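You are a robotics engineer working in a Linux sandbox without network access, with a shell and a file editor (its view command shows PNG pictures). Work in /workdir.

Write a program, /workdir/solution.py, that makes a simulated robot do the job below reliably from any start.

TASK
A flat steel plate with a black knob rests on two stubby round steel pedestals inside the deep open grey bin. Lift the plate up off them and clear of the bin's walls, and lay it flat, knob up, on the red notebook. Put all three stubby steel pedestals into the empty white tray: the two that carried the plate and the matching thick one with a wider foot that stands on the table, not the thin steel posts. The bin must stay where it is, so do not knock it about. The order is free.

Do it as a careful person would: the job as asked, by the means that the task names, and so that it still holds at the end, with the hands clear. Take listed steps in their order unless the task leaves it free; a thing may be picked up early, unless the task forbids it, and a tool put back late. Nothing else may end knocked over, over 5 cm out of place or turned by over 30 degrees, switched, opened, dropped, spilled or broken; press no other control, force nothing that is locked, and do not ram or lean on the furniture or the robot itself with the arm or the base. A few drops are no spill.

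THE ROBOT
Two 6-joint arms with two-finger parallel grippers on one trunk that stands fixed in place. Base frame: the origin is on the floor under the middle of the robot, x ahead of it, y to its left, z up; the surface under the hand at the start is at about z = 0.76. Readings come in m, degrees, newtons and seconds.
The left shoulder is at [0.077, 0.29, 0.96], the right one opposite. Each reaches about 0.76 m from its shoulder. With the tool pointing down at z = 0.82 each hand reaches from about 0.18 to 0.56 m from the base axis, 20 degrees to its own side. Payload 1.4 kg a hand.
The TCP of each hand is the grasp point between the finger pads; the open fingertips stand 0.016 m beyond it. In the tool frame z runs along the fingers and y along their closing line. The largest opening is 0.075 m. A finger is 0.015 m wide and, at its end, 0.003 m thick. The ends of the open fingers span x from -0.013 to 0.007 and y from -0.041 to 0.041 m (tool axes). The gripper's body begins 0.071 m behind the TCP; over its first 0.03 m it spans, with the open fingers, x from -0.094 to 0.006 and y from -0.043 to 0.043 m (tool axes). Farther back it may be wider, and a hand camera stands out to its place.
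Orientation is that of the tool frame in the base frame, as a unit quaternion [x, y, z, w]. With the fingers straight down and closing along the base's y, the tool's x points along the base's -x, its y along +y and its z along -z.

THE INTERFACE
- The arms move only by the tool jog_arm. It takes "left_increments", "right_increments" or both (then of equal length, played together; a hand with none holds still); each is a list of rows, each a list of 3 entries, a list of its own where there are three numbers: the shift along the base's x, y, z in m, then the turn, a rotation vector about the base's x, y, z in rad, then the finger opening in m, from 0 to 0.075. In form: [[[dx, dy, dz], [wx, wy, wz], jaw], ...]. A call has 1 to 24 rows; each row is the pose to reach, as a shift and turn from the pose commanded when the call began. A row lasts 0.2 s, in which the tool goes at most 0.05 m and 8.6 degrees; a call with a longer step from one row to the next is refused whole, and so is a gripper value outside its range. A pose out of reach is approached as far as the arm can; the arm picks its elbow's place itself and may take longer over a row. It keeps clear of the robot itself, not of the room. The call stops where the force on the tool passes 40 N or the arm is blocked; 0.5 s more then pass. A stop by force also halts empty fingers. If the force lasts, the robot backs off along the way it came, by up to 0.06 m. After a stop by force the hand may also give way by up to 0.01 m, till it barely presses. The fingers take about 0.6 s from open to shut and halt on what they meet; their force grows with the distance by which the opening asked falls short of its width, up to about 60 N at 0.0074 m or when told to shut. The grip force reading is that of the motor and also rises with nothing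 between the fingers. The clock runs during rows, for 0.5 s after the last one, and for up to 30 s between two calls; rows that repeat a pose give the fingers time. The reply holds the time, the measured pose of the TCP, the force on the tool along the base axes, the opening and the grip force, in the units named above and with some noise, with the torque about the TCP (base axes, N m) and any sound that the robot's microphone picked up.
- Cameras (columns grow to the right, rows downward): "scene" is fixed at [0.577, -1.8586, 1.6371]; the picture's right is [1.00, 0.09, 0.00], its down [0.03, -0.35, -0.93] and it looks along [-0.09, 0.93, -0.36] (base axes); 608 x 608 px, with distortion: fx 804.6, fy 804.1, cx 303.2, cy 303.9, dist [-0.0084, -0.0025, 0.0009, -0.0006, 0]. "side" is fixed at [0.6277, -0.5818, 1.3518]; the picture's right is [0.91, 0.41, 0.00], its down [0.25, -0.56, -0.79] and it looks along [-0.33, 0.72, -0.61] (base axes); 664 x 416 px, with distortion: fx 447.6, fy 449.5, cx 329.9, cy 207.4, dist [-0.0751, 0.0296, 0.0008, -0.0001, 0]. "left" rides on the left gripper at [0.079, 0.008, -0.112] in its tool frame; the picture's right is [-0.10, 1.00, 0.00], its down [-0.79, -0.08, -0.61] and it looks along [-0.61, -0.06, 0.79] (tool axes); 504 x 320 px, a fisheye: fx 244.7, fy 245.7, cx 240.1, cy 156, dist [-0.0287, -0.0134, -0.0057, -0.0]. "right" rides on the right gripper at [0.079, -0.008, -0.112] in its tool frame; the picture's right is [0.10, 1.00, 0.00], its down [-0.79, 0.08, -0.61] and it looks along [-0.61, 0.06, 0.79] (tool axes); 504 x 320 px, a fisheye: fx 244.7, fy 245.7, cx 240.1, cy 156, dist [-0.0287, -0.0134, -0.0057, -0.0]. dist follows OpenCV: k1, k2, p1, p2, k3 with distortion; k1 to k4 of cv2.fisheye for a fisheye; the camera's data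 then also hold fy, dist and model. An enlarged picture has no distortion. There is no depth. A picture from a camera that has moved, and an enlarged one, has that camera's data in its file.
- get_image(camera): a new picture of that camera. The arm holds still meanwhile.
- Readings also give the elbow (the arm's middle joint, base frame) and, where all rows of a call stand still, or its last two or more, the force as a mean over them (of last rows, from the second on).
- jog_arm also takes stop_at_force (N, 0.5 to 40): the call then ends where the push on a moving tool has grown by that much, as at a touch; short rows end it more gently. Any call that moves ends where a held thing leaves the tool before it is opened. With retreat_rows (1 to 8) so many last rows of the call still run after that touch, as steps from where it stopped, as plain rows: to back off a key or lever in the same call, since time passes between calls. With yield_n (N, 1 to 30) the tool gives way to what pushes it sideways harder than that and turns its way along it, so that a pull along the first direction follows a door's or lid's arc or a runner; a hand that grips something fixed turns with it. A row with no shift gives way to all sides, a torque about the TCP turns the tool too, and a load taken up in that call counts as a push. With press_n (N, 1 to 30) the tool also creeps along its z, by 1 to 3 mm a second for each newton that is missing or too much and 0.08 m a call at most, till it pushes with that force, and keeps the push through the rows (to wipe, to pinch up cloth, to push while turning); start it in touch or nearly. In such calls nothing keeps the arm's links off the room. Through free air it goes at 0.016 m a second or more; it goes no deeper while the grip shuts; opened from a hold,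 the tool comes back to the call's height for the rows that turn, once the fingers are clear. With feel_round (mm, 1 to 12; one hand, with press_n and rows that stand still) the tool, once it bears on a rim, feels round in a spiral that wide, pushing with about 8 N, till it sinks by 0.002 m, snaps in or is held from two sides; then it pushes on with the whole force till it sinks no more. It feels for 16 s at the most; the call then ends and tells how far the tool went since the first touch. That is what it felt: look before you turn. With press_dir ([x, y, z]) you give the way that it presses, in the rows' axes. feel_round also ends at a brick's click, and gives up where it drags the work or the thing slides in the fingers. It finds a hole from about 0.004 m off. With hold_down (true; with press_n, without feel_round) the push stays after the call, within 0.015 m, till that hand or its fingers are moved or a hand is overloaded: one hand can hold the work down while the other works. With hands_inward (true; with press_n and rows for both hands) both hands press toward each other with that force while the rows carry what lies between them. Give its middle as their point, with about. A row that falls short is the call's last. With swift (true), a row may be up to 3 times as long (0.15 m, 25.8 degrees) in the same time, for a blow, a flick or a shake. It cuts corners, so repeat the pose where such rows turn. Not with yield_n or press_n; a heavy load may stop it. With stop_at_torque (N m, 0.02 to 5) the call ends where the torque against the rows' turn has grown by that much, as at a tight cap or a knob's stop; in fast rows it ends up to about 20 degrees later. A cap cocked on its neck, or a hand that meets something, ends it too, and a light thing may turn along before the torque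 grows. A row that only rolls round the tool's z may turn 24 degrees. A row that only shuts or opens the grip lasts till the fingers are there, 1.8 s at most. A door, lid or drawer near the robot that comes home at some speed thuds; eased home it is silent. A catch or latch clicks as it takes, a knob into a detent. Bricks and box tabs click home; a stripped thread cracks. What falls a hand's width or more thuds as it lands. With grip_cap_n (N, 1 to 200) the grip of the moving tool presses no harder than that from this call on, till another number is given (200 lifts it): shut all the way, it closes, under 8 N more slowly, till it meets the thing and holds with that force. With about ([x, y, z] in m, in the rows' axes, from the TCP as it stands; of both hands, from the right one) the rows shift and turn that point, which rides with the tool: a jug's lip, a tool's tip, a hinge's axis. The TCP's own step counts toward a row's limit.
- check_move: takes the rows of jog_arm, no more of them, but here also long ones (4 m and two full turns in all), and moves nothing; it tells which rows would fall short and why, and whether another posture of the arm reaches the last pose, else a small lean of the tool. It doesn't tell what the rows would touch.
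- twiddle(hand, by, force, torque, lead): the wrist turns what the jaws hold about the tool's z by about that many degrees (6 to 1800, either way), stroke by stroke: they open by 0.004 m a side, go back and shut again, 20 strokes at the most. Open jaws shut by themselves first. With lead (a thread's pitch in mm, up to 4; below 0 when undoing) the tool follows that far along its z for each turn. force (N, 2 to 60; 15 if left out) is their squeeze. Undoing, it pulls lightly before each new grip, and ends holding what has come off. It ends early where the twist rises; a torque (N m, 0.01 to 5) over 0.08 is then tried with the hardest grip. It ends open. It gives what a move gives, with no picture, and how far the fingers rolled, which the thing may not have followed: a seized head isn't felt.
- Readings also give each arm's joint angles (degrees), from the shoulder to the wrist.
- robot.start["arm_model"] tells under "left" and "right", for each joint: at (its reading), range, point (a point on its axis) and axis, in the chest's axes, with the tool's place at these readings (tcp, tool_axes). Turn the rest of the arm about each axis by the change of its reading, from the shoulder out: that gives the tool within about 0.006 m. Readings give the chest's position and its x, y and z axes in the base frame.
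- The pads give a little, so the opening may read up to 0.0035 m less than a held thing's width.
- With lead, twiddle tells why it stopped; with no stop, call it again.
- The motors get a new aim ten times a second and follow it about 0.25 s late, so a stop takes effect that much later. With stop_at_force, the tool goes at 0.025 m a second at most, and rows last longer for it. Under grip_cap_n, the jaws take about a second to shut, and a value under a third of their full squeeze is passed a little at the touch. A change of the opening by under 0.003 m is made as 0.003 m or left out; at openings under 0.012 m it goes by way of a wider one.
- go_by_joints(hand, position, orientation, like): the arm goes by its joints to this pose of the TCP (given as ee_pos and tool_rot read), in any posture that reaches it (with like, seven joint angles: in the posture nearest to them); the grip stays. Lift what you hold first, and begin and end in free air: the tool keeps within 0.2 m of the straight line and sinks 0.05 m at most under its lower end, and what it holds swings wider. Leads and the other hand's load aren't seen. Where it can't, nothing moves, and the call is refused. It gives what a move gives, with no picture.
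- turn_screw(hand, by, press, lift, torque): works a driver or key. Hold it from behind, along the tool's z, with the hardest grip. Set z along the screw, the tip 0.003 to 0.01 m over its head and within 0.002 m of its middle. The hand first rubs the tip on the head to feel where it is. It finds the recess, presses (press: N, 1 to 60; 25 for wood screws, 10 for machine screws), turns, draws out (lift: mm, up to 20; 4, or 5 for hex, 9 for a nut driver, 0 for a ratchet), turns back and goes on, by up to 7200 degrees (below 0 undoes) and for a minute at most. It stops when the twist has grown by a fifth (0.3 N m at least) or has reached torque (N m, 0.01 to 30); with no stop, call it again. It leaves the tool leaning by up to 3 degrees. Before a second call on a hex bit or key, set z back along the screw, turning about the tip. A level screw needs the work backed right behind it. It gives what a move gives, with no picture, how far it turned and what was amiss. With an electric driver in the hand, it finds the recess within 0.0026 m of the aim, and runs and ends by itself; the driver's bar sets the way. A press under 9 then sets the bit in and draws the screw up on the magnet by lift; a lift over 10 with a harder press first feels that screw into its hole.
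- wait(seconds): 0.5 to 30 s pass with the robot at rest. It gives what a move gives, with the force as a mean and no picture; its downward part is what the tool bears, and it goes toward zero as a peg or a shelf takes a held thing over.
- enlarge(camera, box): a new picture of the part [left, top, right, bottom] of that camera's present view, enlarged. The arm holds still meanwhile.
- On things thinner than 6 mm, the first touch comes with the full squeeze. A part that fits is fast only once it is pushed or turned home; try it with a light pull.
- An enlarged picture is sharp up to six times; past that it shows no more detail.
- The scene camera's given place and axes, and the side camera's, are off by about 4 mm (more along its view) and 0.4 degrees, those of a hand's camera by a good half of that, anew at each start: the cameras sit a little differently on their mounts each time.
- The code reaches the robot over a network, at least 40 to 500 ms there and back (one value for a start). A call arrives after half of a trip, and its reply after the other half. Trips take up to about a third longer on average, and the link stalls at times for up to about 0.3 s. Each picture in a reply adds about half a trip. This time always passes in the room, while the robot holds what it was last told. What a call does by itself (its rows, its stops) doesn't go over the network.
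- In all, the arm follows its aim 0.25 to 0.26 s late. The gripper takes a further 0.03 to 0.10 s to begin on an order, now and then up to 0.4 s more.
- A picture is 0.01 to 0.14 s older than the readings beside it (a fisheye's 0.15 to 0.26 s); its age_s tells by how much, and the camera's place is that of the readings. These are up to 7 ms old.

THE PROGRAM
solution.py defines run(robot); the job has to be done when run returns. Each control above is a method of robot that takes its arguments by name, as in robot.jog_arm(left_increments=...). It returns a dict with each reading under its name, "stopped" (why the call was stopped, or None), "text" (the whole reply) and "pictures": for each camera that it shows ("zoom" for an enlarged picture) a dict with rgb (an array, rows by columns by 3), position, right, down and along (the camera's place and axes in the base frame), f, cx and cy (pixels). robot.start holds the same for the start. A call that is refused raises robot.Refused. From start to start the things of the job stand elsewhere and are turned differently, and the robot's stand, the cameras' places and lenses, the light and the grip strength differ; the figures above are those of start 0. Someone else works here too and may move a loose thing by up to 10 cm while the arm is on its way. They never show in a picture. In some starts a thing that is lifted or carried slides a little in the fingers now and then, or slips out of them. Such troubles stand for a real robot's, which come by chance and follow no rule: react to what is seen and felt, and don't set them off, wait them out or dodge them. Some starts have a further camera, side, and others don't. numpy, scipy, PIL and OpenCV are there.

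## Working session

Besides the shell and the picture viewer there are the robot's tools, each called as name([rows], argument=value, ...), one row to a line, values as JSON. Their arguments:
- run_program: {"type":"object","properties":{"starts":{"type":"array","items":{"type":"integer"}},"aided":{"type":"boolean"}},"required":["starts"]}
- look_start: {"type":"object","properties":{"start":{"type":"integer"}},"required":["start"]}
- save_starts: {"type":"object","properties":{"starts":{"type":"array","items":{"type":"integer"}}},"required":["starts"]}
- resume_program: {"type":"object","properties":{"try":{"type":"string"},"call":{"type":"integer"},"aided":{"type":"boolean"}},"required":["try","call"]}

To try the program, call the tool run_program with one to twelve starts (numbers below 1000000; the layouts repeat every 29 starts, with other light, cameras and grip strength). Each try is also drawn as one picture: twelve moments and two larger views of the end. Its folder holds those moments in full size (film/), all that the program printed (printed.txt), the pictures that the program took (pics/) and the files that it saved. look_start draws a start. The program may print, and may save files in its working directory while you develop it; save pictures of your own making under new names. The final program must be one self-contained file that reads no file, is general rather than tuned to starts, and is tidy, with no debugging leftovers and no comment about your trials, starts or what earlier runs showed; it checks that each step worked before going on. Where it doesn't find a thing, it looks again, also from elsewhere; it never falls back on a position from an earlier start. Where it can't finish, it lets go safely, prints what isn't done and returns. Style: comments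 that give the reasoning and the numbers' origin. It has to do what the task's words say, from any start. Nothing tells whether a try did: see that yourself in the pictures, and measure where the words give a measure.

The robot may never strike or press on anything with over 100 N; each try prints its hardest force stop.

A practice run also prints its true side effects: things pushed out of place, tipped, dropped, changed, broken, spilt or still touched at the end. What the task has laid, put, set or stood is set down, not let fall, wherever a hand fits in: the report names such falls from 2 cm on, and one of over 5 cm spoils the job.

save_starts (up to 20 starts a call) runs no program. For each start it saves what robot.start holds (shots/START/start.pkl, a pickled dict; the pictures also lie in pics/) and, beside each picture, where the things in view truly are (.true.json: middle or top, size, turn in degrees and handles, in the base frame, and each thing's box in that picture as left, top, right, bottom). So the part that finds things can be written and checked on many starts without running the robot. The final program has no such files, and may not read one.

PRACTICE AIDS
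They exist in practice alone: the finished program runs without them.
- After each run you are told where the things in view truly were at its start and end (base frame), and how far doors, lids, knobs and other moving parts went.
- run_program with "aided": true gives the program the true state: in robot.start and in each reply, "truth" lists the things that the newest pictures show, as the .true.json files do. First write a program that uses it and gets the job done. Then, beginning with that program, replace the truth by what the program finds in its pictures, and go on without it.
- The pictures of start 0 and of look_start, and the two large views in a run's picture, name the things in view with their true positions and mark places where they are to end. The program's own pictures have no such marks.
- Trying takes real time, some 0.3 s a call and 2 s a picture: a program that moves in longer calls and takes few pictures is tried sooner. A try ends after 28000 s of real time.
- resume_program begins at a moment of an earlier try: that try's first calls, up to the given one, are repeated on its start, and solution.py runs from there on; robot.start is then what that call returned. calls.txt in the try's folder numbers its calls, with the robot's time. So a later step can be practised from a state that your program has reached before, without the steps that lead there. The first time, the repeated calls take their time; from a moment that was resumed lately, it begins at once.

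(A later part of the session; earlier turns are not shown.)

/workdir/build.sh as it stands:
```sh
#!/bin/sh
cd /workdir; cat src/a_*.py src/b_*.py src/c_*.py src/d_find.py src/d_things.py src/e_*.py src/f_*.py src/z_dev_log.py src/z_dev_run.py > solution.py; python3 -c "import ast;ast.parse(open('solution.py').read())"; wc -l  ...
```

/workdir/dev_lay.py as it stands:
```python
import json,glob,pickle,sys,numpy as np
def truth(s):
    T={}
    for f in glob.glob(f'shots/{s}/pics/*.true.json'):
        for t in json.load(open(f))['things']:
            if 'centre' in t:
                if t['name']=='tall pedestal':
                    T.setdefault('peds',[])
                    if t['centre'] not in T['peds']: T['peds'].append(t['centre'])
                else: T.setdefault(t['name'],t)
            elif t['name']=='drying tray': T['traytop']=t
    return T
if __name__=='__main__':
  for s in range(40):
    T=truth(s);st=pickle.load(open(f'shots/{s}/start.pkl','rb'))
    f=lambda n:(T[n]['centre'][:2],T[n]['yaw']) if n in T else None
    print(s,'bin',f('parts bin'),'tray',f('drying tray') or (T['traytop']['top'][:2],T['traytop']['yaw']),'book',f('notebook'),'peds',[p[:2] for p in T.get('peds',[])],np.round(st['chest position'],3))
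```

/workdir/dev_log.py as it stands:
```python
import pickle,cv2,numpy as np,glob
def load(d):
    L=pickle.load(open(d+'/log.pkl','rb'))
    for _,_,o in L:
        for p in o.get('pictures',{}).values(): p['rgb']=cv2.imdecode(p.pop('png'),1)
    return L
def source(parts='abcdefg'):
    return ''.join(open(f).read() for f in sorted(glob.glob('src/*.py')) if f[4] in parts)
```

```bash
cd /workdir; cat src/e_plan.py
```

```text
# ------------------------------------------------------------------------- planning
# A block is an upright obstacle: x, y, yaw, half length, half width, rounding, height of top.
def block(frame, middle, half, top, rounding=0.0):
    return (*(frame[:2] + turn(UP, frame[3])[:2, :2] @ middle), frame[3], *half, rounding, top)


def wall_blocks(frame, half, thick, top, front):
    x, y = half
    return [block(frame, (-x, 0), (thick, y), top), block(frame, (x, 0), (thick, y), top),
            block(frame, (0, y), (x, thick), top), block(frame, (0, -y), (x, thick), front)]


def bin_blocks(frame):
    """The walls, with the ledge inside the back one and the lips beside the low one."""
    x, y = BIN_HALF
    return (wall_blocks(frame, BIN_HALF, 0.0025, BIN_RIM, BIN_LOW_WALL)
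            + [block(frame, (0, y - 0.004), (x, 0.005), BIN_RIM)]
            + [block(frame, (side * (x - 0.005), -y), (0.007, 0.0025), BIN_RIM) for side in (-1, 1)])


def scene_blocks(scene, carried=None):
    """All that a hand must keep clear of, except the thing that it carries.

    Flat tops are entered 5 mm too low, since the finger ends work that close above them.
    """
    blocks = [(0.5, 0, 0, 1, 1, 0, TABLE - 0.005),
              (scene.far_edge() + 0.2, 0, 0, 0.2, 1, 0, TABLE + 0.2),      # as high as a bottle
              (0, 0, 0, 0.18, 0.5, 0, 0.91),                   # the beam that carries the arms
              block(scene.book, (0, 0), BOOK_HALF, BOOK_TOP - 0.005)]
    blocks += bin_blocks(scene.bin) + wall_blocks(scene.tray, TRAY_HALF, 0.002, TRAY_RIM, TRAY_RIM)
    for thing in scene.things():
        if thing is not carried:
            blocks += thing.blocks()
    return blocks


def crowding(blocks, points, radii=0.0):
    """Risk that a set of balls touches a block: 1 at a touch, falling by e every 4 mm.

    That is about the error of a position here, from the pictures and friction together.
    """
    x, y, z = np.moveaxis(points, -1, 0).astype(np.float32)
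    radii, total = np.float32(radii), 0
    for bx, by, yaw, half_x, half_y, rounding, top in np.array(blocks, np.float32):
        u = np.maximum(abs((x - bx) * np.cos(yaw) + (y - by) * np.sin(yaw)) - half_x, 0)
        v = np.maximum(abs((y - by) * np.cos(yaw) - (x - bx) * np.sin(yaw)) - half_y, 0)
        side, above = np.maximum(np.sqrt(u * u + v * v) - rounding, 0), np.maximum(z - top, 0)
        gap = np.sqrt(side * side + above * above) - radii
        total = total + np.exp(-gap.min(-1) / 0.004)
    return total


def higher_than(height, blocks):
    """What is no higher than a load's underside is its support, not an obstacle."""
    return [b for b in blocks if b[6] > height + 0.002]


def strain(play):
    """Risk of a pose near the end of the reach, where a stretched arm follows badly."""
    return np.exp(np.minimum((0.002 - play) / 0.006, 5))


class Router:
    """Rates poses and finds ways for one hand, with or without a load, among blocks."""

    def __init__(self, arm, blocks, jaw, load=None):
        other_hand = (arm.parking[0] - 0.04, -arm.parking[1], 0, 0, 0, 0.13, 2.0)
        self.arm, self.blocks, self.hand, self.load = arm, [*blocks, other_hand], hand_shape(jaw), load

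    def hand_risk(self, poses):
        q, play = self.arm.solve(poses)
        total = strain(play)
        ok = total < 3                                         # the others need no closer look
        # Balls of 5 cm cover the two wrist motors and the lower forearm.
        grip, _, joints = self.arm.chain.forward(q[ok])
        forearm = np.linspace(joints[:, 3], joints[:, 2], 6, axis=1)[:, :3]
        links = np.concatenate([joints[:, 4:5], forearm], 1) + (poses[ok, :3] - grip)[:, None]
        points = np.concatenate([in_hand(poses[ok], self.hand[:, :3]), links], 1)
        total[ok] += crowding(self.blocks, points, np.r_[self.hand[:, 3], [0.05] * 4])
        return total

    def load_risk(self, poses, resting=None):
        """What is no higher than the load's underside in its resting pose is its support."""
        if self.load is None:
            return np.zeros(len(poses))
        support = 0 if resting is None else in_hand(resting, self.load)[:, 2].min()
        return crowding(higher_than(support, self.blocks), in_hand(poses, self.load))

    def escape(self, pose):
        """Poses up from one into free air, a centimetre apart, and their risks.

        Each step may shift and turn a little, to stay between the walls and within the
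        reach, which shrinks with height.  Only near the thing must the fingers go straight.
        """
        moves = np.array([(x, y, 0.01, *turns, 0) for turns in [(0, 0), *circle(0.05, 4)]
                          for x, y in [(0, 0), *circle(0.003, 8), *circle(0.007, 8)]])
        detour = 5 * np.hypot(moves[:, 0], moves[:, 1]) + abs(moves[:, 3:5]) @ (0.3, 0.6)
        along_pads = np.r_[0.01 * np.tan(pose[5]) * np.array([np.sin(pose[3]), -np.cos(pose[3])]), moves[0, 2:]]
        touching = self.load_risk(pose[None], pose)            # a wall that it lies against
        poses, risks = [pose], [0.0]
        while poses[-1][2] < FREE_AIR:
            straight = len(poses) < (3 if self.load is None else 2)
            choice = poses[-1] + (along_pads[None] if straight else moves)
            hand, load = self.hand_risk(choice), self.load_risk(choice, pose)
            best = np.argmin(hand + load + detour[:len(choice)])
            poses.append(choice[best])
            risks.append(hand[best] + max(load[best] - touching[0], 0))
        return np.array(poses), np.maximum.accumulate(risks)

    def route(self, start, goal):
        """The risk of the best way, and its three legs: up, across and down."""
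        (up, up_risk), (down, down_risk) = self.escape(start), self.escape(goal)
        best = (np.inf,)
        for height in np.arange(max(start[2], goal[2]) + 0.03, FREE_AIR + 0.1, 0.01)[:20]:
            i, j = (min(np.searchsorted(leg[:, 2], height), len(leg) - 1) for leg in (up, down))
            across = densify(np.array([up[i], down[j]]), 0.008, 0.06)
            # On the move the hand may sag by a centimetre; twice that is a little safer.
            level, sagged, low = ((self.hand_risk(way) + self.load_risk(way)).max()
                                  for way in (across, raised(across, -0.012), raised(across, -0.025)))
            risk = max(up_risk[i], down_risk[j], level, sagged)
            cost = risk + 0.1 * min(low, 1) + 0.5 * height
            if cost < best[0]:
                best = (cost, risk, (up[:i + 1], across, down[j::-1]))
        return best[1:]


class Carry(NamedTuple):
    cost: float = np.inf                # risk, awkwardness and dislike of the result together
    risk: float = np.inf
    arm: Arm = None
    thing: Thing = None
    pick: np.ndarray = None
    place: np.ndarray = None
    load: np.ndarray = None             # the thing's hull in tool axes


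def plan_carry(arm, scene, thing, spots, dislike):
    """The best way for this arm to carry a thing to one of the spots (x, y, z of a support).

    `dislike(frame)` is the cost of leaving it in that frame.  The tilt changes from the pick
    to the place by as much as the thing leans, so that it comes down level.
    """
    tilts, headings = np.radians(np.arange(-24, 50, 4)), np.radians(np.arange(-120, 121, 5))
    rest, hull = scene_blocks(scene, thing), thing.hull()
    taking, leaving = Router(arm, rest, JAW_OPEN), Router(arm, rest, JAW_LOOSE)

    def hand_costs(poses, router):
        flat = poses.reshape(-1, 6)
        grip = flat[0, :3]
        # It must be possible to lift there as well: over the rim, if it is in the bin.
        lift = BIN_RIM + 0.02 - grip[2] - hull[:, 2].min() if scene.in_bin(grip) else 0.03
        risk = router.hand_risk(flat) + 0.2 * np.tanh(strain(arm.solve(raised(flat, lift))[1]))
        outward = np.arctan2(*(grip - arm.chain.points[0])[1::-1])
        comfort = 0.2 * flat[:, 4] ** 2 + 0.02 * (flat[:, 3] - outward) ** 2 + 0.6 * abs(flat[:, 5])
        return (risk + comfort).reshape(poses.shape[:-1])

    picks = grid(*thing.grip()[:, None], headings, tilts, spread(0.42, 0.14)).reshape(len(headings), len(tilts), -1, 6)
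    picks[..., 2] += 0.006 * abs(picks[..., 5])                # a roll lowers one finger
    axis, up = (vector @ tool_axes(picks) for vector in (thing.axis(), thing.up()))
    # The tilt at which it would hang level.  Outside these bounds the hand meets the plate.
    slants = np.arctan2(-up[..., 0], -up[..., 2])
    # The closing line should be square to the thing's axis; the fingers put a little right.
    pick_costs = np.where((slants < -0.44) | (slants > 1.15), np.inf,
                          hand_costs(picks, taking) + (axis[..., 1] / thing.SKEW) ** 2)
    best_roll = (*np.indices(pick_costs.shape[:2]), pick_costs.argmin(2))
    picks, slants, pick_costs = picks[best_roll], slants[best_roll], pick_costs[best_roll]
    if pick_costs.min() > 3:
        return Carry()
    # A plate that leans a lot may be brought down on one edge, to tip flat from there.
    miss = np.maximum(abs(tilts - slants[..., None]) - 0.036, 0)
    lean_costs = (miss / (0.02 + 0.6 * thing.lean())) ** 2
    grips = spots - hull[:, 2].min() * UP
    places = np.array([grid(*grip[:, None], headings, tilts, [0]).reshape(picks.shape) for grip in grips])
    place_costs = np.array([hand_costs(poses, leaving) for poses in places])
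    turns = np.r_[headings[0] - headings[:0:-1], headings - headings[0]]
    hulls = hull @ turn(UP, turns).swapaxes(1, 2)
    load_costs = np.array([crowding(higher_than(spot[2], rest), grip + hulls)
                           + [dislike(np.r_[spot, thing.frame[3] + angle, 0, 0]) for angle in turns]
                           for spot, grip in zip(spots, grips)])
    index = np.arange(len(headings))
    load_costs = load_costs[:, index - index[:, None] + index[-1]]
    options = []
    for t in range(len(tilts)):
        # Axes of the table: spot, heading at the pick, heading and tilt at the place.
        costs = ((pick_costs[:, t, None] + lean_costs[:, t])[:, None]
                 + place_costs[:, None] + load_costs[..., None])
        s, a, b, u = np.unravel_index(costs.argmin(), costs.shape)
        options.append((costs.min(), picks[a, t], slants[a, t], places[s, b, u], spots[s]))
    best = Carry()
    for cost, pick, slant, place, spot in sorted(options, key=lambda option: option[0])[:6]:
        if cost < min(best.cost, 3):
            load = hull @ tool_axes(np.r_[pick[:4], slant, 0])
            place = raised(place, spot[2] - in_hand(place, load)[:, 2].min())
            loaded = Router(arm, rest, 2 * POST_R, load)
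            risk = max(loaded.route(pick, place)[0], taking.hand_risk(pick[None])[0],
                       leaving.hand_risk(place[None])[0], loaded.load_risk(place[None], place)[0])
            if cost + risk < best.cost:
                best = Carry(cost + risk, risk, arm, thing, pick, place, load)
    return best
```

```bash
cd /workdir; cat src/f_job.py src/z_dev_log.py src/z_dev_run.py
```

```text
# -------------------------------------------------------------------------- the job
def viewpoint(arm, target, heading):
    """A pose in free air, facing about that way, from which the hand's camera sees a target."""
    poses = grid([0], [0], [FREE_AIR], heading + spread(1.0, 0.1), spread(0.35, 0.035) + 0.35, [0])
    headings, tilts = poses[:, 3:5].T
    camera = apply(tool_axes(poses), arm.mount)
    # The fingers leave the picture free from 2 to 33 degrees ahead of their own direction.
    ahead = (FREE_AIR + camera[:, 2] - target[2]) * np.tan(tilts + 0.36)
    poses[:, :2] = target[:2] - camera[:, :2] - ahead[:, None] * np.c_[np.cos(headings), np.sin(headings)]
    cost = (abs(headings - heading) + tilts + strain(arm.solve(poses)[1] - 0.01)
            + 50 * np.maximum(0.28 - poses[:, 0], 0))          # nearer is the robot's own beam
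    return poses[cost.argmin()]


class Job:
    def __init__(self, robot):
        self.left, self.right = Arm(robot, "left"), Arm(robot, "right")
        self.scene = Scene()
        self.last = self.right              # the arm that may still be over the middle
        self.stray = None                   # where a thing was left, if not in an expected place

    # ---- looking
    def tour(self, arm, swing):
        """Pictures of one arm's side of the bench; it ends out of the other arm's way."""
        scene = self.scene
        tray, bin_, book = (np.r_[usual if frame is None else frame[:2], TRAY_RIM] for frame, usual in (
            (scene.tray, (0.5, 0.05)), (scene.bin, (0.5, -0.15)), (scene.book, (0.47, 0.28))))
        tray = tray - (0.03, 0, 0)                             # with the bench in front of it
        if arm is self.right:
            targets = [(tray, 0.15), (bin_ + (0, 0.02, 0.03), 0.7), (bin_ + (0, -0.02, 0.03), 1.45)]
        else:
            targets = [(tray, -0.3), (tray, -1.2), (book, -0.3)]
        if self.stray is not None and arm is self.last:
            targets = [(self.stray, heading) for heading in (-0.5, 0.5)] + targets
        views = []
        arm.jaw = JAW_WIDE
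        for target, heading in targets:
            arm.fly(viewpoint(arm, target, heading + swing))
            seen = arm.look(None if target is book else target)
            views += seen if len(seen[0].holes) else []
        arm.fly(arm.parking)
        return views

    def prepare(self):
        """Calibrate both arms and bring them into one frame; gives their pictures."""
        for arm in (self.left, self.right):
            arm.fly(raised(arm.pose(), max(arm.parking[2] - arm.pose()[2], 0)), arm.parking)
        views = {}
        for arm in (self.right, self.left):
            views[arm] = [view for view in arm.look() if len(view.holes)] + self.tour(arm, 0)
            arm.fit_mount(views[arm])
        self.left.renumber(grid_offset(views[self.right], views[self.left]), views[self.left])
        return views[self.right] + views[self.left]

    def survey(self, swing):
        other = self.left if self.last is self.right else self.right
        return self.tour(self.last, swing) + self.tour(other, swing)

    # ---- deciding
    def plate_is_done(self):
        """Level, at the notebook's height, and with nearly all of it on the notebook."""
        plate = self.scene.plate
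        return (plate.lean() == 0 and abs(plate.frame[2] - BOOK_TOP) < 0.006
                and inside(self.scene.book, (0.02, 0.025), plate.frame))

    def undone(self):
        missing = 3 - sum(map(self.scene.in_tray, self.scene.pedestals))
        return (([] if self.plate_is_done() else ["the plate is not on the notebook"])
                + ([f"{missing} of the pedestals are not in the tray"] if missing else []))

    def errands(self):
        """What could be carried next, best first, as (thing, spots, dislike)."""
        scene, plate = self.scene, self.scene.plate

        def spots(frame, xs, ys, z):
            return to_world(frame, grid(xs, ys, [z - TABLE]))

        if not self.plate_is_done():
            yield (plate, spots(scene.book, [0], [0], BOOK_TOP),
                   lambda frame: 3 * wrap(frame[3] - scene.book[3], np.pi) ** 2)
            # Neither arm may reach both the plate and the notebook.  The empty tray, between
            # them, is the one free place large enough to change hands.
            if plate.lean() < 0.2 and np.linalg.norm(plate.frame[:2] - scene.tray[:2]) > 0.05:
                shifts = spread(0.03, 0.015)
                yield plate, spots(scene.tray, shifts, shifts, TRAY_RIM), self.wobble
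            # A leaning plate is first laid flat on the bench, to be gripped anew.
            if plate.lean() > 0 or scene.in_bin(plate.frame):
                yield (plate, self.bare_spots(plate.frame, 2),
                       lambda frame: 8 * (1 - self.bareness(to_world(frame, Plate.BASE))))
            return
        # The back of the bin allows the least tilt, so the least reach: it has first choice.
        waiting = sorted((p for p in scene.pedestals if not scene.in_tray(p)),
                         key=lambda p: -to_frame(scene.bin, p.frame)[1] if scene.in_bin(p.frame) else 1)
        for pedestal in waiting:
            # Three rows 44 mm apart leave room for the fingers between any two pedestals.
            yield (pedestal, spots(scene.tray, spread(0.044, 0.022), spread(0.02, 0.01), TRAY_FLOOR),
                   lambda frame: 15 * abs(wrap(to_frame(scene.tray, frame)[0], 0.044)))
        # A grip that fits the bin may not reach the tray: then it is changed on the bench.
        for pedestal in waiting:
            if np.linalg.norm(pedestal.frame[:2] - scene.tray[:2]) > 0.17 or scene.in_bin(pedestal.frame):
                yield pedestal, self.bare_spots(scene.tray - (0.08, 0, 0, 0, 0, 0), 1), lambda _: 0.2

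    def wobble(self, frame):
        """Cost of resting the plate on the tray's rim, from how well its middle is supported."""
        rim = to_world(self.scene.tray, TRAY_SHAPE[:, :3])
        under = rim[inside(frame, np.subtract(PLATE_HALF, 0.006), rim), :2]    # 6 mm for errors
        if len(under) < 3:
            return 9
        margin = cv2.pointPolygonTest(cv2.convexHull(under.astype(np.float32)), tuple(frame[:2]), True)
        return np.exp(min((0.012 - margin) / 0.008, 3))

    def bareness(self, points):
        """The share of some points that lie where the bench's holes have been seen."""
        return np.mean([tuple(cell) in self.scene.bare for cell in np.round(points[:, :2] / PITCH).astype(int)])

    def bare_spots(self, near, cells):
        """The nearest places on the bench with so many bare cells to every side."""
        around = PITCH * grid(spread(cells, 1), spread(cells, 1))
        places = PITCH * np.array(sorted(self.scene.bare))
        places = places[[self.bareness(place + around) > 0.95 for place in places]]
        places = places[np.linalg.norm(places - near[:2], axis=1).argsort()[:24]]
        return np.c_[places, np.full(len(places), TABLE)]

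    def choose(self, daring):
        """The first errand that is easy for an arm, or else the least costly one."""
        best = Carry()
        for thing, spots, dislike in self.errands():
            plans = [plan_carry(arm, self.scene, thing, spots, dislike) for arm in (self.left, self.right) if len(spots)]
            print("   choice", thing.NAME, [(round(float(c[0]), 2), round(float(c[1]), 2)) for c in plans])  # DEV
            best = min([best] + [plan for plan in plans if plan.risk < daring], key=lambda plan: plan.cost)
            if best.cost < 0.7 and best.risk < 0.25:           # over 5.5 mm of room everywhere
                break
        if best.arm is None:
            raise Trouble("there is no safe way to go on")
        return best

    # ---- carrying
    def pick_up(self, arm, thing, pick):
        """Go to a thing, look at it once more and grip it.  Gives the pose of the grip."""
        _, (up, across, down) = Router(arm, scene_blocks(self.scene), JAW_OPEN).route(arm.pose(), pick)
        # The last look is from 6 cm above, or from higher up if the bin's wall is in the way.
        top = (thing.grip() + 0.006 * UP)[None, None]
        shown = [k for k in range(len(down) - 6) if Finder([], self.scene.bin).sight(arm.view_from(down[k]), top)[1] > 0]
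        hover = max(shown, default=0)
        arm.jaw = JAW_OPEN
        arm.fly(*up[1:], *across)
        if shown:
            arm.follow(down[:hover + 1], rest=2)
            finder = Finder(arm.look(), self.scene.bin)
            shifts = grid(spread(0.008, 0.001), spread(0.008, 0.001), [0], [0], [0], [0])
            scores = finder.score(thing.SHAPE, thing.frame + shifts)
            print("   hover", len(down) - 1 - hover, round(float(scores.max()), 2), (1e3 * shifts[scores.argmax()][:2]).round(1))  # DEV
            if scores.max() < 0.15:
                raise Trouble(f"the {thing.NAME} is no longer there")
            down = down + shifts[scores.argmax()]
        arm.follow(down[hover:-3], 0.01)
        arm.settle(down[-4])                                   # the last pose above the thing
        arm.follow(down[-4:], 0.01)
        arm.settle(down[-1])
        arm.set_jaw(0)
        print("   grip", arm.width(), arm.reply[arm.side + "_grasp_force"], (1e3 * (arm.pose() - down[-1])).round(1))  # DEV
        if not thing.WIDTHS[0] < arm.width() < thing.WIDTHS[1]:
            raise Trouble(f"the fingers missed the {thing.NAME}")
        return down[-1]

    def set_down(self, arm, place):
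        """Lower the load until the hand stops following, and let go.

        The force reading is mostly friction, but the soft arm simply stays behind its
        command.  Well above the expected height, a short stall may be mere backlash.
        """
        step, heights = 0.004, []
        arm.settle(raised(place, 0.024), 0.002)
        for depth in np.arange(0.02, -0.06, -step):
            arm.play([arm.solve(raised(place, depth))[0] + arm.bias], rest=0)
            heights.append(arm.pose()[2] - place[2])
            print(f"     down {depth * 1e3:.0f}", (1e3 * (arm.pose() - place)).round(1), arm.reply[arm.side + "_ft_force"])  # DEV
            steps = 2 if heights[-1] < 0.006 else 6
            if len(heights) > steps and heights[-1 - steps] - heights[-1] < 0.2 * steps * step:
                break
        if heights[-1] > 0.019:                                # more than a grip can slide
            raise Trouble("something is in the way of the load")
        arm.play([arm.solve(raised(place, depth + (steps - 0.5) * step))[0] + arm.bias], rest=0)
        arm.set_jaw(JAW_LOOSE)
        print("     open", (1e3 * (arm.pose() - place)).round(1), arm.reply[arm.side + "_ft_force"], arm.width())  # DEV

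    def deliver(self, arm, router, start, place):
        _, (up, across, down) = router.route(start, place)
        arm.creep(up)
        arm.settle(up[-1], 0.005)
        arm.follow(across)
        print("   across", arm.width(), (1e3 * (arm.pose() - across[-1])).round(1))  # DEV
        arm.creep(down[:-3])
        self.set_down(arm, place)

    def carry(self, plan):
        arm, thing, scene = plan.arm, plan.thing, self.scene
        print(f"{arm.robot.now:.0f}s CARRY", arm.side, type(thing).__name__, (plan.pick * [1, 1, 1, 57.3, 57.3, 57.3]).round(3), (plan.place * [1, 1, 1, 57.3, 57.3, 57.3]).round(3), round(float(plan.risk), 2))  # DEV
        self.last = arm
        pick = self.pick_up(arm, thing, plan.pick)
        router = Router(arm, scene_blocks(scene, thing), 2 * POST_R, plan.load)
        try:
            self.deliver(arm, router, pick, plan.place)
        except Trouble as trouble:
            if arm.jaw > 0 or arm.width() < 0.01:              # nothing is held any more
                raise
            print("Putting it back, as", trouble)
            self.deliver(arm, router, arm.pose(), pick)
        finally:
            # Set down or lost, it is now somewhere below the hand.
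            thing.frame[:2] = arm.pose()[:2]
            expected = any(np.linalg.norm(thing.frame[:2] - frame[:2]) < 0.1 for frame in (scene.bin, scene.tray, scene.book))
            self.stray = None if expected else np.r_[thing.frame[:2], TRAY_RIM]

    def withdraw(self, arm):
        if arm.jaw < JAW_LOOSE:
            arm.set_jaw(JAW_LOOSE)
        arm.bias = arm.command - arm.joints()                  # start from just where it is
        way = Router(arm, scene_blocks(self.scene), arm.jaw).escape(arm.pose())[0]
        narrow = len(way) if self.scene.in_bin(way[0]) else 5
        arm.creep(way[:narrow])
        if len(way) > narrow:
            arm.follow(way[narrow - 1:])

    def run(self):
        views = self.prepare()
        failures = 0
        for attempt in range(24):
            swing = 0
            try:
                self.scene.update(views)
                if not self.undone():
                    print("Done.")
                    return
                self.carry(self.choose(0.6 + 0.3 * failures))
                failures = 0
            except Trouble as trouble:
                print(f"{self.left.robot.now:.0f}s", "Trouble:", trouble)
                swing = (0.25, -0.25)[attempt % 2]
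                failures += 1
            if self.last.pose()[2] < FREE_AIR - 0.015:
                self.withdraw(self.last)
            if failures > 4:
                return
            views = self.survey(swing)


# ---- development only
import pickle, time
class Logged:
    def __init__(self, robot):
        self._r = robot; self.start = robot.start; self.Refused = robot.Refused
        self.log = [("start", {}, robot.start)]; self.now = 0
    def __getattr__(self, name):
        f = getattr(self._r, name)
        def call(**kw):
            o = f(**kw); self.log.append((name, kw, o)); self.now = o.get("time_s", self.now); return o
        return call
    def save(self):
        for _, _, o in self.log:
            o.pop("text", None)
            for p in o.get("pictures", {}).values():
                p["png"] = cv2.imencode(".png", p.pop("rgb"))[1]
        pickle.dump(self.log, open("log.pkl", "wb"))

def run(robot):
    np.set_printoptions(suppress=True, linewidth=200)
    robot = Logged(robot)
    import builtins
    notes = open("notes.txt", "w")
    def say(*a):
        builtins.print(*a, file=notes, flush=True)
        if not str(a[0]).startswith((" ", "offset")) and "CARRY" not in str(a[0]):
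            builtins.print(*a)
    run.__globals__["print"] = say
    try:
        Job(robot).run()
    finally:
        robot.save()
```

```bash
cd /workdir; ./build.sh; cat dev_pl.py dev_p4.py dev_p3.py; export OMP_NUM_THREADS=1 OPENBLAS_NUM_THREADS=1; (timeout 500 python3 dev_p4.py 0 > /tmp/p4_0.txt 2>&1 &) ; timeout 500 python3 dev_p4.py 1 > /tmp/p4_1.txt 2>&1; sleep 5; cat /tmp/p4_0.txt /tmp/p4_1.txt | cut -c1-220 | tail -80
```

```text
1381 solution.py
import pickle,time,sys,builtins
from dev_log import source
from dev_lay import truth
exec(source('abcdef'))
np.set_printoptions(precision=3,suppress=True,linewidth=200)
def job_of(s):
    T=truth(s);st=pickle.load(open(f'shots/{s}/start.pkl','rb'))
    class Rb: start=st
    J=Job(Rb);sc=J.scene
    f=lambda t:np.r_[t.get('centre',t.get('top'))[:2],.76,np.radians(t['yaw']),0,0]
    sc.bin=f(T['parts bin']);sc.tray=f(T.get('drying tray') or T['traytop']);sc.book=f(T['notebook'])
    sc.plate=Plate(sc.bin+[0,-.005,.042,0,0,0])
    sc.pedestals=[Pedestal([*p[:2],.76,0,0,0]) for p in T['peds'] if p[2]<.78]
    sc.bare={(i,j) for i in range(int(round((sc.bin[0]-.1375)/PITCH+.1)),int((sc.bin[0]+.06)/PITCH)+1) for j in range(-22,20) if not any(inside(f,np.add(h,.004),np.array([i*PITCH,j*PITCH,.76])) for f,h in((sc.bin,BIN_HALF),(sc.tray,TRAY_HALF),(sc.book,BOOK_HALF)))}
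    return J
print=lambda *a:None
def simulate(J,daring=.6,steps=9):
    sc=J.scene;out=[]
    for k in range(steps):
        if not J.undone(): break
        try: c=J.choose(daring)
        except Trouble as e: out.append('FAIL');break
        th=c.thing;d=np.degrees
        out.append('%s%s t%.0f>%.0f h%.0f>%.0f %.2f/%.2f'%(c.arm.side[0],th.NAME[:2],d(c.pick[4]),d(c.place[4]),d(c.pick[3]),d(c.place[3]),c.cost,c.risk))
        was=sc.in_bin(th.frame) and th is sc.plate
        if isinstance(th,FallenPedestal):
            R=turn(UP,c.place[3]-c.pick[3]);th.frame[:3]=c.place[:3]+R@(th.frame[:3]-th.grip());th.frame[4:]=R[:2,:2]@th.frame[4:]
        else: th.frame=np.r_[c.place[:2],in_hand(c.place,c.load)[:,2].min(),th.frame[3]+c.place[3]-c.pick[3],0,0]
        if was: sc.pedestals+=[Pedestal(sc.bin+[0,y,.004,0,0,0]) for y in (-.05,0)]
    return out
reps={}
for s in range(29): reps.setdefault(tuple(truth(s)['parts bin']['centre'][:2]),s)
reps=sorted(reps.items());P=builtins.print
exec(open('dev_pl.py').read())
reps={}
for s in range(29): reps.setdefault(tuple(truth(s)['parts bin']['centre'][:2]),s)
reps=sorted(reps.items())
if __name__=='__main__':
  for B,s in reps[int(sys.argv[1])::2]:
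    for name,df in (('-x',(-.021,-.005,.037,0,0,-.61)),('+x',(.021,-.005,.037,0,0,.61)),('+y',(0,.02,.036,0,-.42,0)),('-y',(0,-.014,.035,.15,.37,0))):
        J=job_of(s);J.scene.plate=Plate(J.scene.bin+df)
        builtins.print(B,name,' | '.join(simulate(J,.9,3)),flush=True)
import pickle,time,sys,builtins
from dev_log import source
from dev_lay import truth
exec(source('abcdef'))
np.set_printoptions(precision=3,suppress=True,linewidth=200)
def job_of(s):
    T=truth(s);st=pickle.load(open(f'shots/{s}/start.pkl','rb'))
    class Rb: start=st
    J=Job(Rb);sc=J.scene
    f=lambda t:np.r_[t.get('centre',t.get('top'))[:2],.76,np.radians(t['yaw']),0,0]
    sc.bin=f(T['parts bin']);sc.tray=f(T.get('drying tray') or T['traytop']);sc.book=f(T['notebook'])
    sc.plate=Plate(sc.bin+[0,-.005,.042,0,0,0])
    sc.pedestals=[Pedestal([*p[:2],.76,0,0,0]) for p in T['peds'] if p[2]<.78]
    sc.bare={(i,j) for i in range(int(round((sc.bin[0]-.1375)/PITCH+.1)),int((sc.bin[0]+.06)/PITCH)+1) for j in range(-22,20) if not any(inside(f,np.add(h,.004),np.array([i*PITCH,j*PITCH,.76])) for f,h in((sc.bin,BIN_HALF),(sc.tray,TRAY_HALF),(sc.book,BOOK_HALF)))}
    return J
print=lambda *a:None
def simulate(J,daring=.6,steps=9):
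    sc=J.scene;out=[]
    for k in range(steps):
        if not J.undone(): break
        try: c=J.choose(daring)
        except Trouble as e: out.append('FAIL');break
        th=c.thing;d=np.degrees
        out.append('%s%s t%.0f>%.0f h%.0f>%.0f %.2f/%.2f'%(c.arm.side[0],th.NAME[:2],d(c.pick[4]),d(c.place[4]),d(c.pick[3]),d(c.place[3]),c.cost,c.risk))
        was=sc.in_bin(th.frame) and th is sc.plate
        if isinstance(th,FallenPedestal):
            R=turn(UP,c.place[3]-c.pick[3]);th.frame[:3]=c.place[:3]+R@(th.frame[:3]-th.grip());th.frame[4:]=R[:2,:2]@th.frame[4:]
        else: th.frame=np.r_[c.place[:2],in_hand(c.place,c.load)[:,2].min(),th.frame[3]+c.place[3]-c.pick[3],0,0]
        if was: sc.pedestals+=[Pedestal(sc.bin+[0,y,.004,0,0,0]) for y in (-.05,0)]
    return out
if __name__=='__main__':
  for s in map(int,sys.argv[1:]):
    t=time.time();builtins.print(s,' | '.join(simulate(job_of(s))),'%.0fs'%(time.time()-t),flush=True)
(0.45, -0.2) -x rpl t12>-20 h0>-85 0.20/0.05 | rpl t48>48 h55>50 0.62/0.15 | rpe t12>12 h90>10 0.11/0.03
(0.45, -0.2) +x FAIL
(0.45, -0.2) +y rpl t8>-16 h-90>-65 0.18/0.04 | rpl t48>48 h-5>60 0.57/0.15 | rpe t12>12 h90>10 0.11/0.03
(0.45, -0.2) -y rpl t20>0 h90>-10 0.11/0.02 | rpl t48>48 h55>55 0.64/0.18 | rpe t12>12 h90>10 0.11/0.03
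(0.45, -0.1) -x rpl t12>-20 h0>0 0.18/0.05 | rpl t24>24 h-40>35 0.25/0.05 | lpl t0>0 h0>-80 0.13/0.03
(0.45, -0.1) +x FAIL
(0.45, -0.1) +y lpl t28>4 h-85>90 0.32/0.08 | rpe t28>28 h90>20 0.19/0.03 | rpe t20>20 h90>10 0.29/0.07
(0.45, -0.1) -y rpl t20>0 h90>-10 0.10/0.02 | rpl t28>28 h20>20 0.24/0.05 | lpl t8>8 h-10>75 0.13/0.03
(0.5, -0.15) -x rpl t12>-20 h0>0 0.20/0.05 | rpl t48>48 h55>50 0.64/0.13 | rpe t28>28 h90>20 0.19/0.03
(0.5, -0.15) +x FAIL
(0.5, -0.15) +y rpl t0>-24 h-90>-70 0.23/0.05 | rpl t48>48 h75>50 0.68/0.13 | rpe t28>28 h90>20 0.19/0.03
(0.5, -0.15) -y rpl t20>0 h90>-10 0.11/0.03 | rpl t48>48 h-30>55 0.61/0.12 | rpe t28>28 h90>20 0.19/0.03
(0.55, -0.2) -x FAIL
(0.55, -0.2) +x rpl t28>48 h0>-15 2.32/0.87 | rpl t28>28 h15>30 0.34/0.06 | lpl t28>28 h-60>35 0.24/0.06
(0.55, -0.2) +y rpl t4>-20 h-90>-90 0.44/0.05 | rpl t32>32 h-70>25 0.35/0.06 | lpl t32>32 h-15>-15 0.26/0.06
(0.45, -0.15) -x rpl t12>-20 h0>0 0.18/0.05 | rpl t48>48 h-35>50 0.58/0.11 | rpe t20>20 h90>20 0.14/0.03
(0.45, -0.15) +x FAIL
(0.45, -0.15) +y lpl t32>8 h-95>-10 0.64/0.16 | rpe t20>20 h90>20 0.14/0.03 | rpe t12>12 h90>0 0.26/0.08
(0.45, -0.15) -y rpl t16>-4 h90>-10 0.10/0.02 | rpl t48>48 h50>50 0.60/0.11 | rpe t20>20 h90>20 0.14/0.03
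(0.5, -0.2) -x rpl t16>-16 h0>0 0.47/0.20 | rpl t20>20 h-65>20 0.20/0.05 | lpl t20>20 h-10>-45 0.19/0.05
(0.5, -0.2) +x FAIL
(0.5, -0.2) +y rpl t0>-24 h-90>-90 0.22/0.05 | rpl t20>20 h-70>20 0.19/0.05 | lpl t20>20 h-10>-50 0.19/0.05
(0.5, -0.2) -y rpl t20>0 h90>-10 0.12/0.03 | rpl t20>20 h15>15 0.18/0.05 | lpl t20>20 h-10>-45 0.19/0.05
(0.5, -0.1) -x rpl t12>-20 h0>0 0.19/0.05 | rpl t36>36 h-55>30 0.31/0.06 | lpl t8>8 h-15>20 0.08/0.03
(0.5, -0.1) +x rpl t28>48 h0>-10 2.32/0.87 | rpl t36>36 h-55>35 0.33/0.06 | lpl t8>8 h-15>25 0.08/0.03
(0.5, -0.1) +y rpl t24>44 h90>-5 0.31/0.04 | rpl t36>36 h25>30 0.31/0.06 | lpl t8>8 h-15>15 0.08/0.03
(0.5, -0.1) -y rpl t24>0 h90>-10 0.12/0.03 | rpl t36>36 h30>30 0.31/0.06 | lpl t8>8 h-15>15 0.08/0.03
(0.55, -0.15) -x FAIL
(0.55, -0.15) +x rpl t28>48 h0>-15 2.33/0.87 | rpl t32>32 h-50>40 0.32/0.06 | lpl t20>20 h-75>5 0.20/0.05
(0.55, -0.15) +y rpl t0>-24 h-90>-90 0.47/0.06 | rpl t32>32 h-35>40 0.31/0.06 | lpl t20>20 h-75>5 0.20/0.05
(0.55, -0.15) -y rpl t36>12 h85>-15 0.21/0.02 | rpl t36>36 h20>20 0.32/0.06 | lpl t24>24 h-15>50 0.22/0.05
```

run_program(starts=[0,3], aided=true)

```text
start 0: the program ran to its end; ended at 532 s after 315 calls; force stops 0; side effects: none; picture: runs/010_start0/film.png
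truly, at the start (base frame, m): bath lid middle [0.5, -0.155, 0.816], turned -90.0 degrees; notebook middle [0.461, 0.238, 0.766], turned 173.0 degrees; drying tray top [0.51, 0.05, 0.761], turned 0.0 degrees; tall pedestal middle [0.368, -0.015, 0.779], turned 73.0 degrees; parts bin middle [0.5, -0.15, 0.822], turned 0.0 degrees; drying tray middle [0.51, 0.05, 0.769], turned 0.0 degrees; long optical post middle [0.66, -0.17, 0.803], turned -90.0 degrees; short optical post middle [0.66, -0.21, 0.791], turned -90.0 degrees; post rack middle [0.66, -0.23, 0.773], turned -90.0 degrees; upper mirror knob middle [0.667, -0.382, 0.862], turned to 0.0 degrees (shut 0.0, open 120.0); thumbscrew middle [0.658, -0.063, 0.775], turned -90.0 degrees; lid middle [0.685, 0.235, 0.943], turned -90.0 degrees; lower mirror knob middle [0.691, -0.358, 0.828], turned to 0.0 degrees (shut 0.0, open 120.0); thumbscrew middle [0.682, -0.086, 0.775], turned -90.0 degrees; screw tray middle [0.67, -0.05, 0.771], turned -90.0 degrees; thumbscrew middle [0.658, -0.017, 0.775], turned -90.0 degrees
truly, at the end (base frame, m): bath lid middle [0.464, 0.235, 0.787], turned 84.0 degrees; notebook middle [0.461, 0.238, 0.766], turned 173.0 degrees; tall pedestal middle [0.471, 0.036, 0.783], turned -170.0 degrees; drying tray top [0.511, 0.05, 0.761], turned 0.0 degrees; tall pedestal middle [0.513, 0.051, 0.783], turned -160.0 degrees; tall pedestal middle [0.561, 0.049, 0.783], turned 93.0 degrees; parts bin middle [0.5, -0.15, 0.822], turned 0.0 degrees; upper mirror knob middle [0.667, -0.382, 0.862], turned to 0.0 degrees (shut 0.0, open 120.0)
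truly, parts that move: upper mirror knob turns from 0 (shut) to 120 (open) degrees: 0 at the start, 0 to 0 on the way, 0 at the end; lower mirror knob turns from 0 (shut) to 120 (open) degrees: 0 at the start, 0 to 0 on the way, 0 at the end
Done.

start 3: the program ran to its end; ended at 598 s after 330 calls; force stops 0; side effects: none; picture: runs/010_start3/film.png
truly, at the start (base frame, m): bath lid middle [0.5, -0.155, 0.816], turned -90.0 degrees; notebook middle [0.437, 0.273, 0.766], turned -168.0 degrees; drying tray top [0.51, 0.05, 0.761], turned 0.0 degrees; tall pedestal middle [0.367, 0.046, 0.779], turned -135.0 degrees; drying tray middle [0.51, 0.05, 0.769], turned 0.0 degrees; parts bin middle [0.5, -0.15, 0.822], turned 0.0 degrees; lid middle [0.67, 0.06, 0.81], turned -90.0 degrees; lid middle [0.685, 0.235, 0.943], turned -90.0 degrees; crystal jar middle [0.67, 0.06, 0.786], turned -90.0 degrees; lab beaker middle [0.685, 0.14, 0.807], turned -90.0 degrees; deionised water bottle middle [0.685, 0.235, 0.854], turned -90.0 degrees; thumbscrew middle [0.658, -0.017, 0.775], turned -90.0 degrees; thumbscrew middle [0.658, -0.063, 0.775], turned -90.0 degrees; screw tray middle [0.67, -0.05, 0.771], turned -90.0 degrees; thumbscrew middle [0.682, -0.04, 0.775], turned -90.0 degrees; upper mirror knob middle [0.667, -0.382, 0.862], turned to 0.0 degrees (shut 0.0, open 120.0)
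truly, at the end (base frame, m): bath lid middle [0.437, 0.268, 0.787], turned 98.0 degrees; notebook middle [0.437, 0.273, 0.766], turned -168.0 degrees; tall pedestal middle [0.525, 0.035, 0.783], turned -174.0 degrees; drying tray top [0.51, 0.05, 0.761], turned 0.0 degrees; tall pedestal middle [0.491, 0.05, 0.783], turned -141.0 degrees; tall pedestal middle [0.55, 0.065, 0.783], turned -90.0 degrees; upper mirror knob middle [0.667, -0.382, 0.862], turned to 0.0 degrees (shut 0.0, open 120.0); parts bin middle [0.5, -0.15, 0.822], turned 0.0 degrees; cured mirror middle [0.633, -0.55, 0.768], turned -98.0 degrees
truly, parts that move: upper mirror knob turns from 0 (shut) to 120 (open) degrees: 0 at the start, 0 to 0 on the way, 0 at the end; lower mirror knob turns from 0 (shut) to 120 (open) degrees: 0 at the start, 0 to 0 on the way, 0 at the end
451s Trouble: there is no safe way to go on
Done.
```

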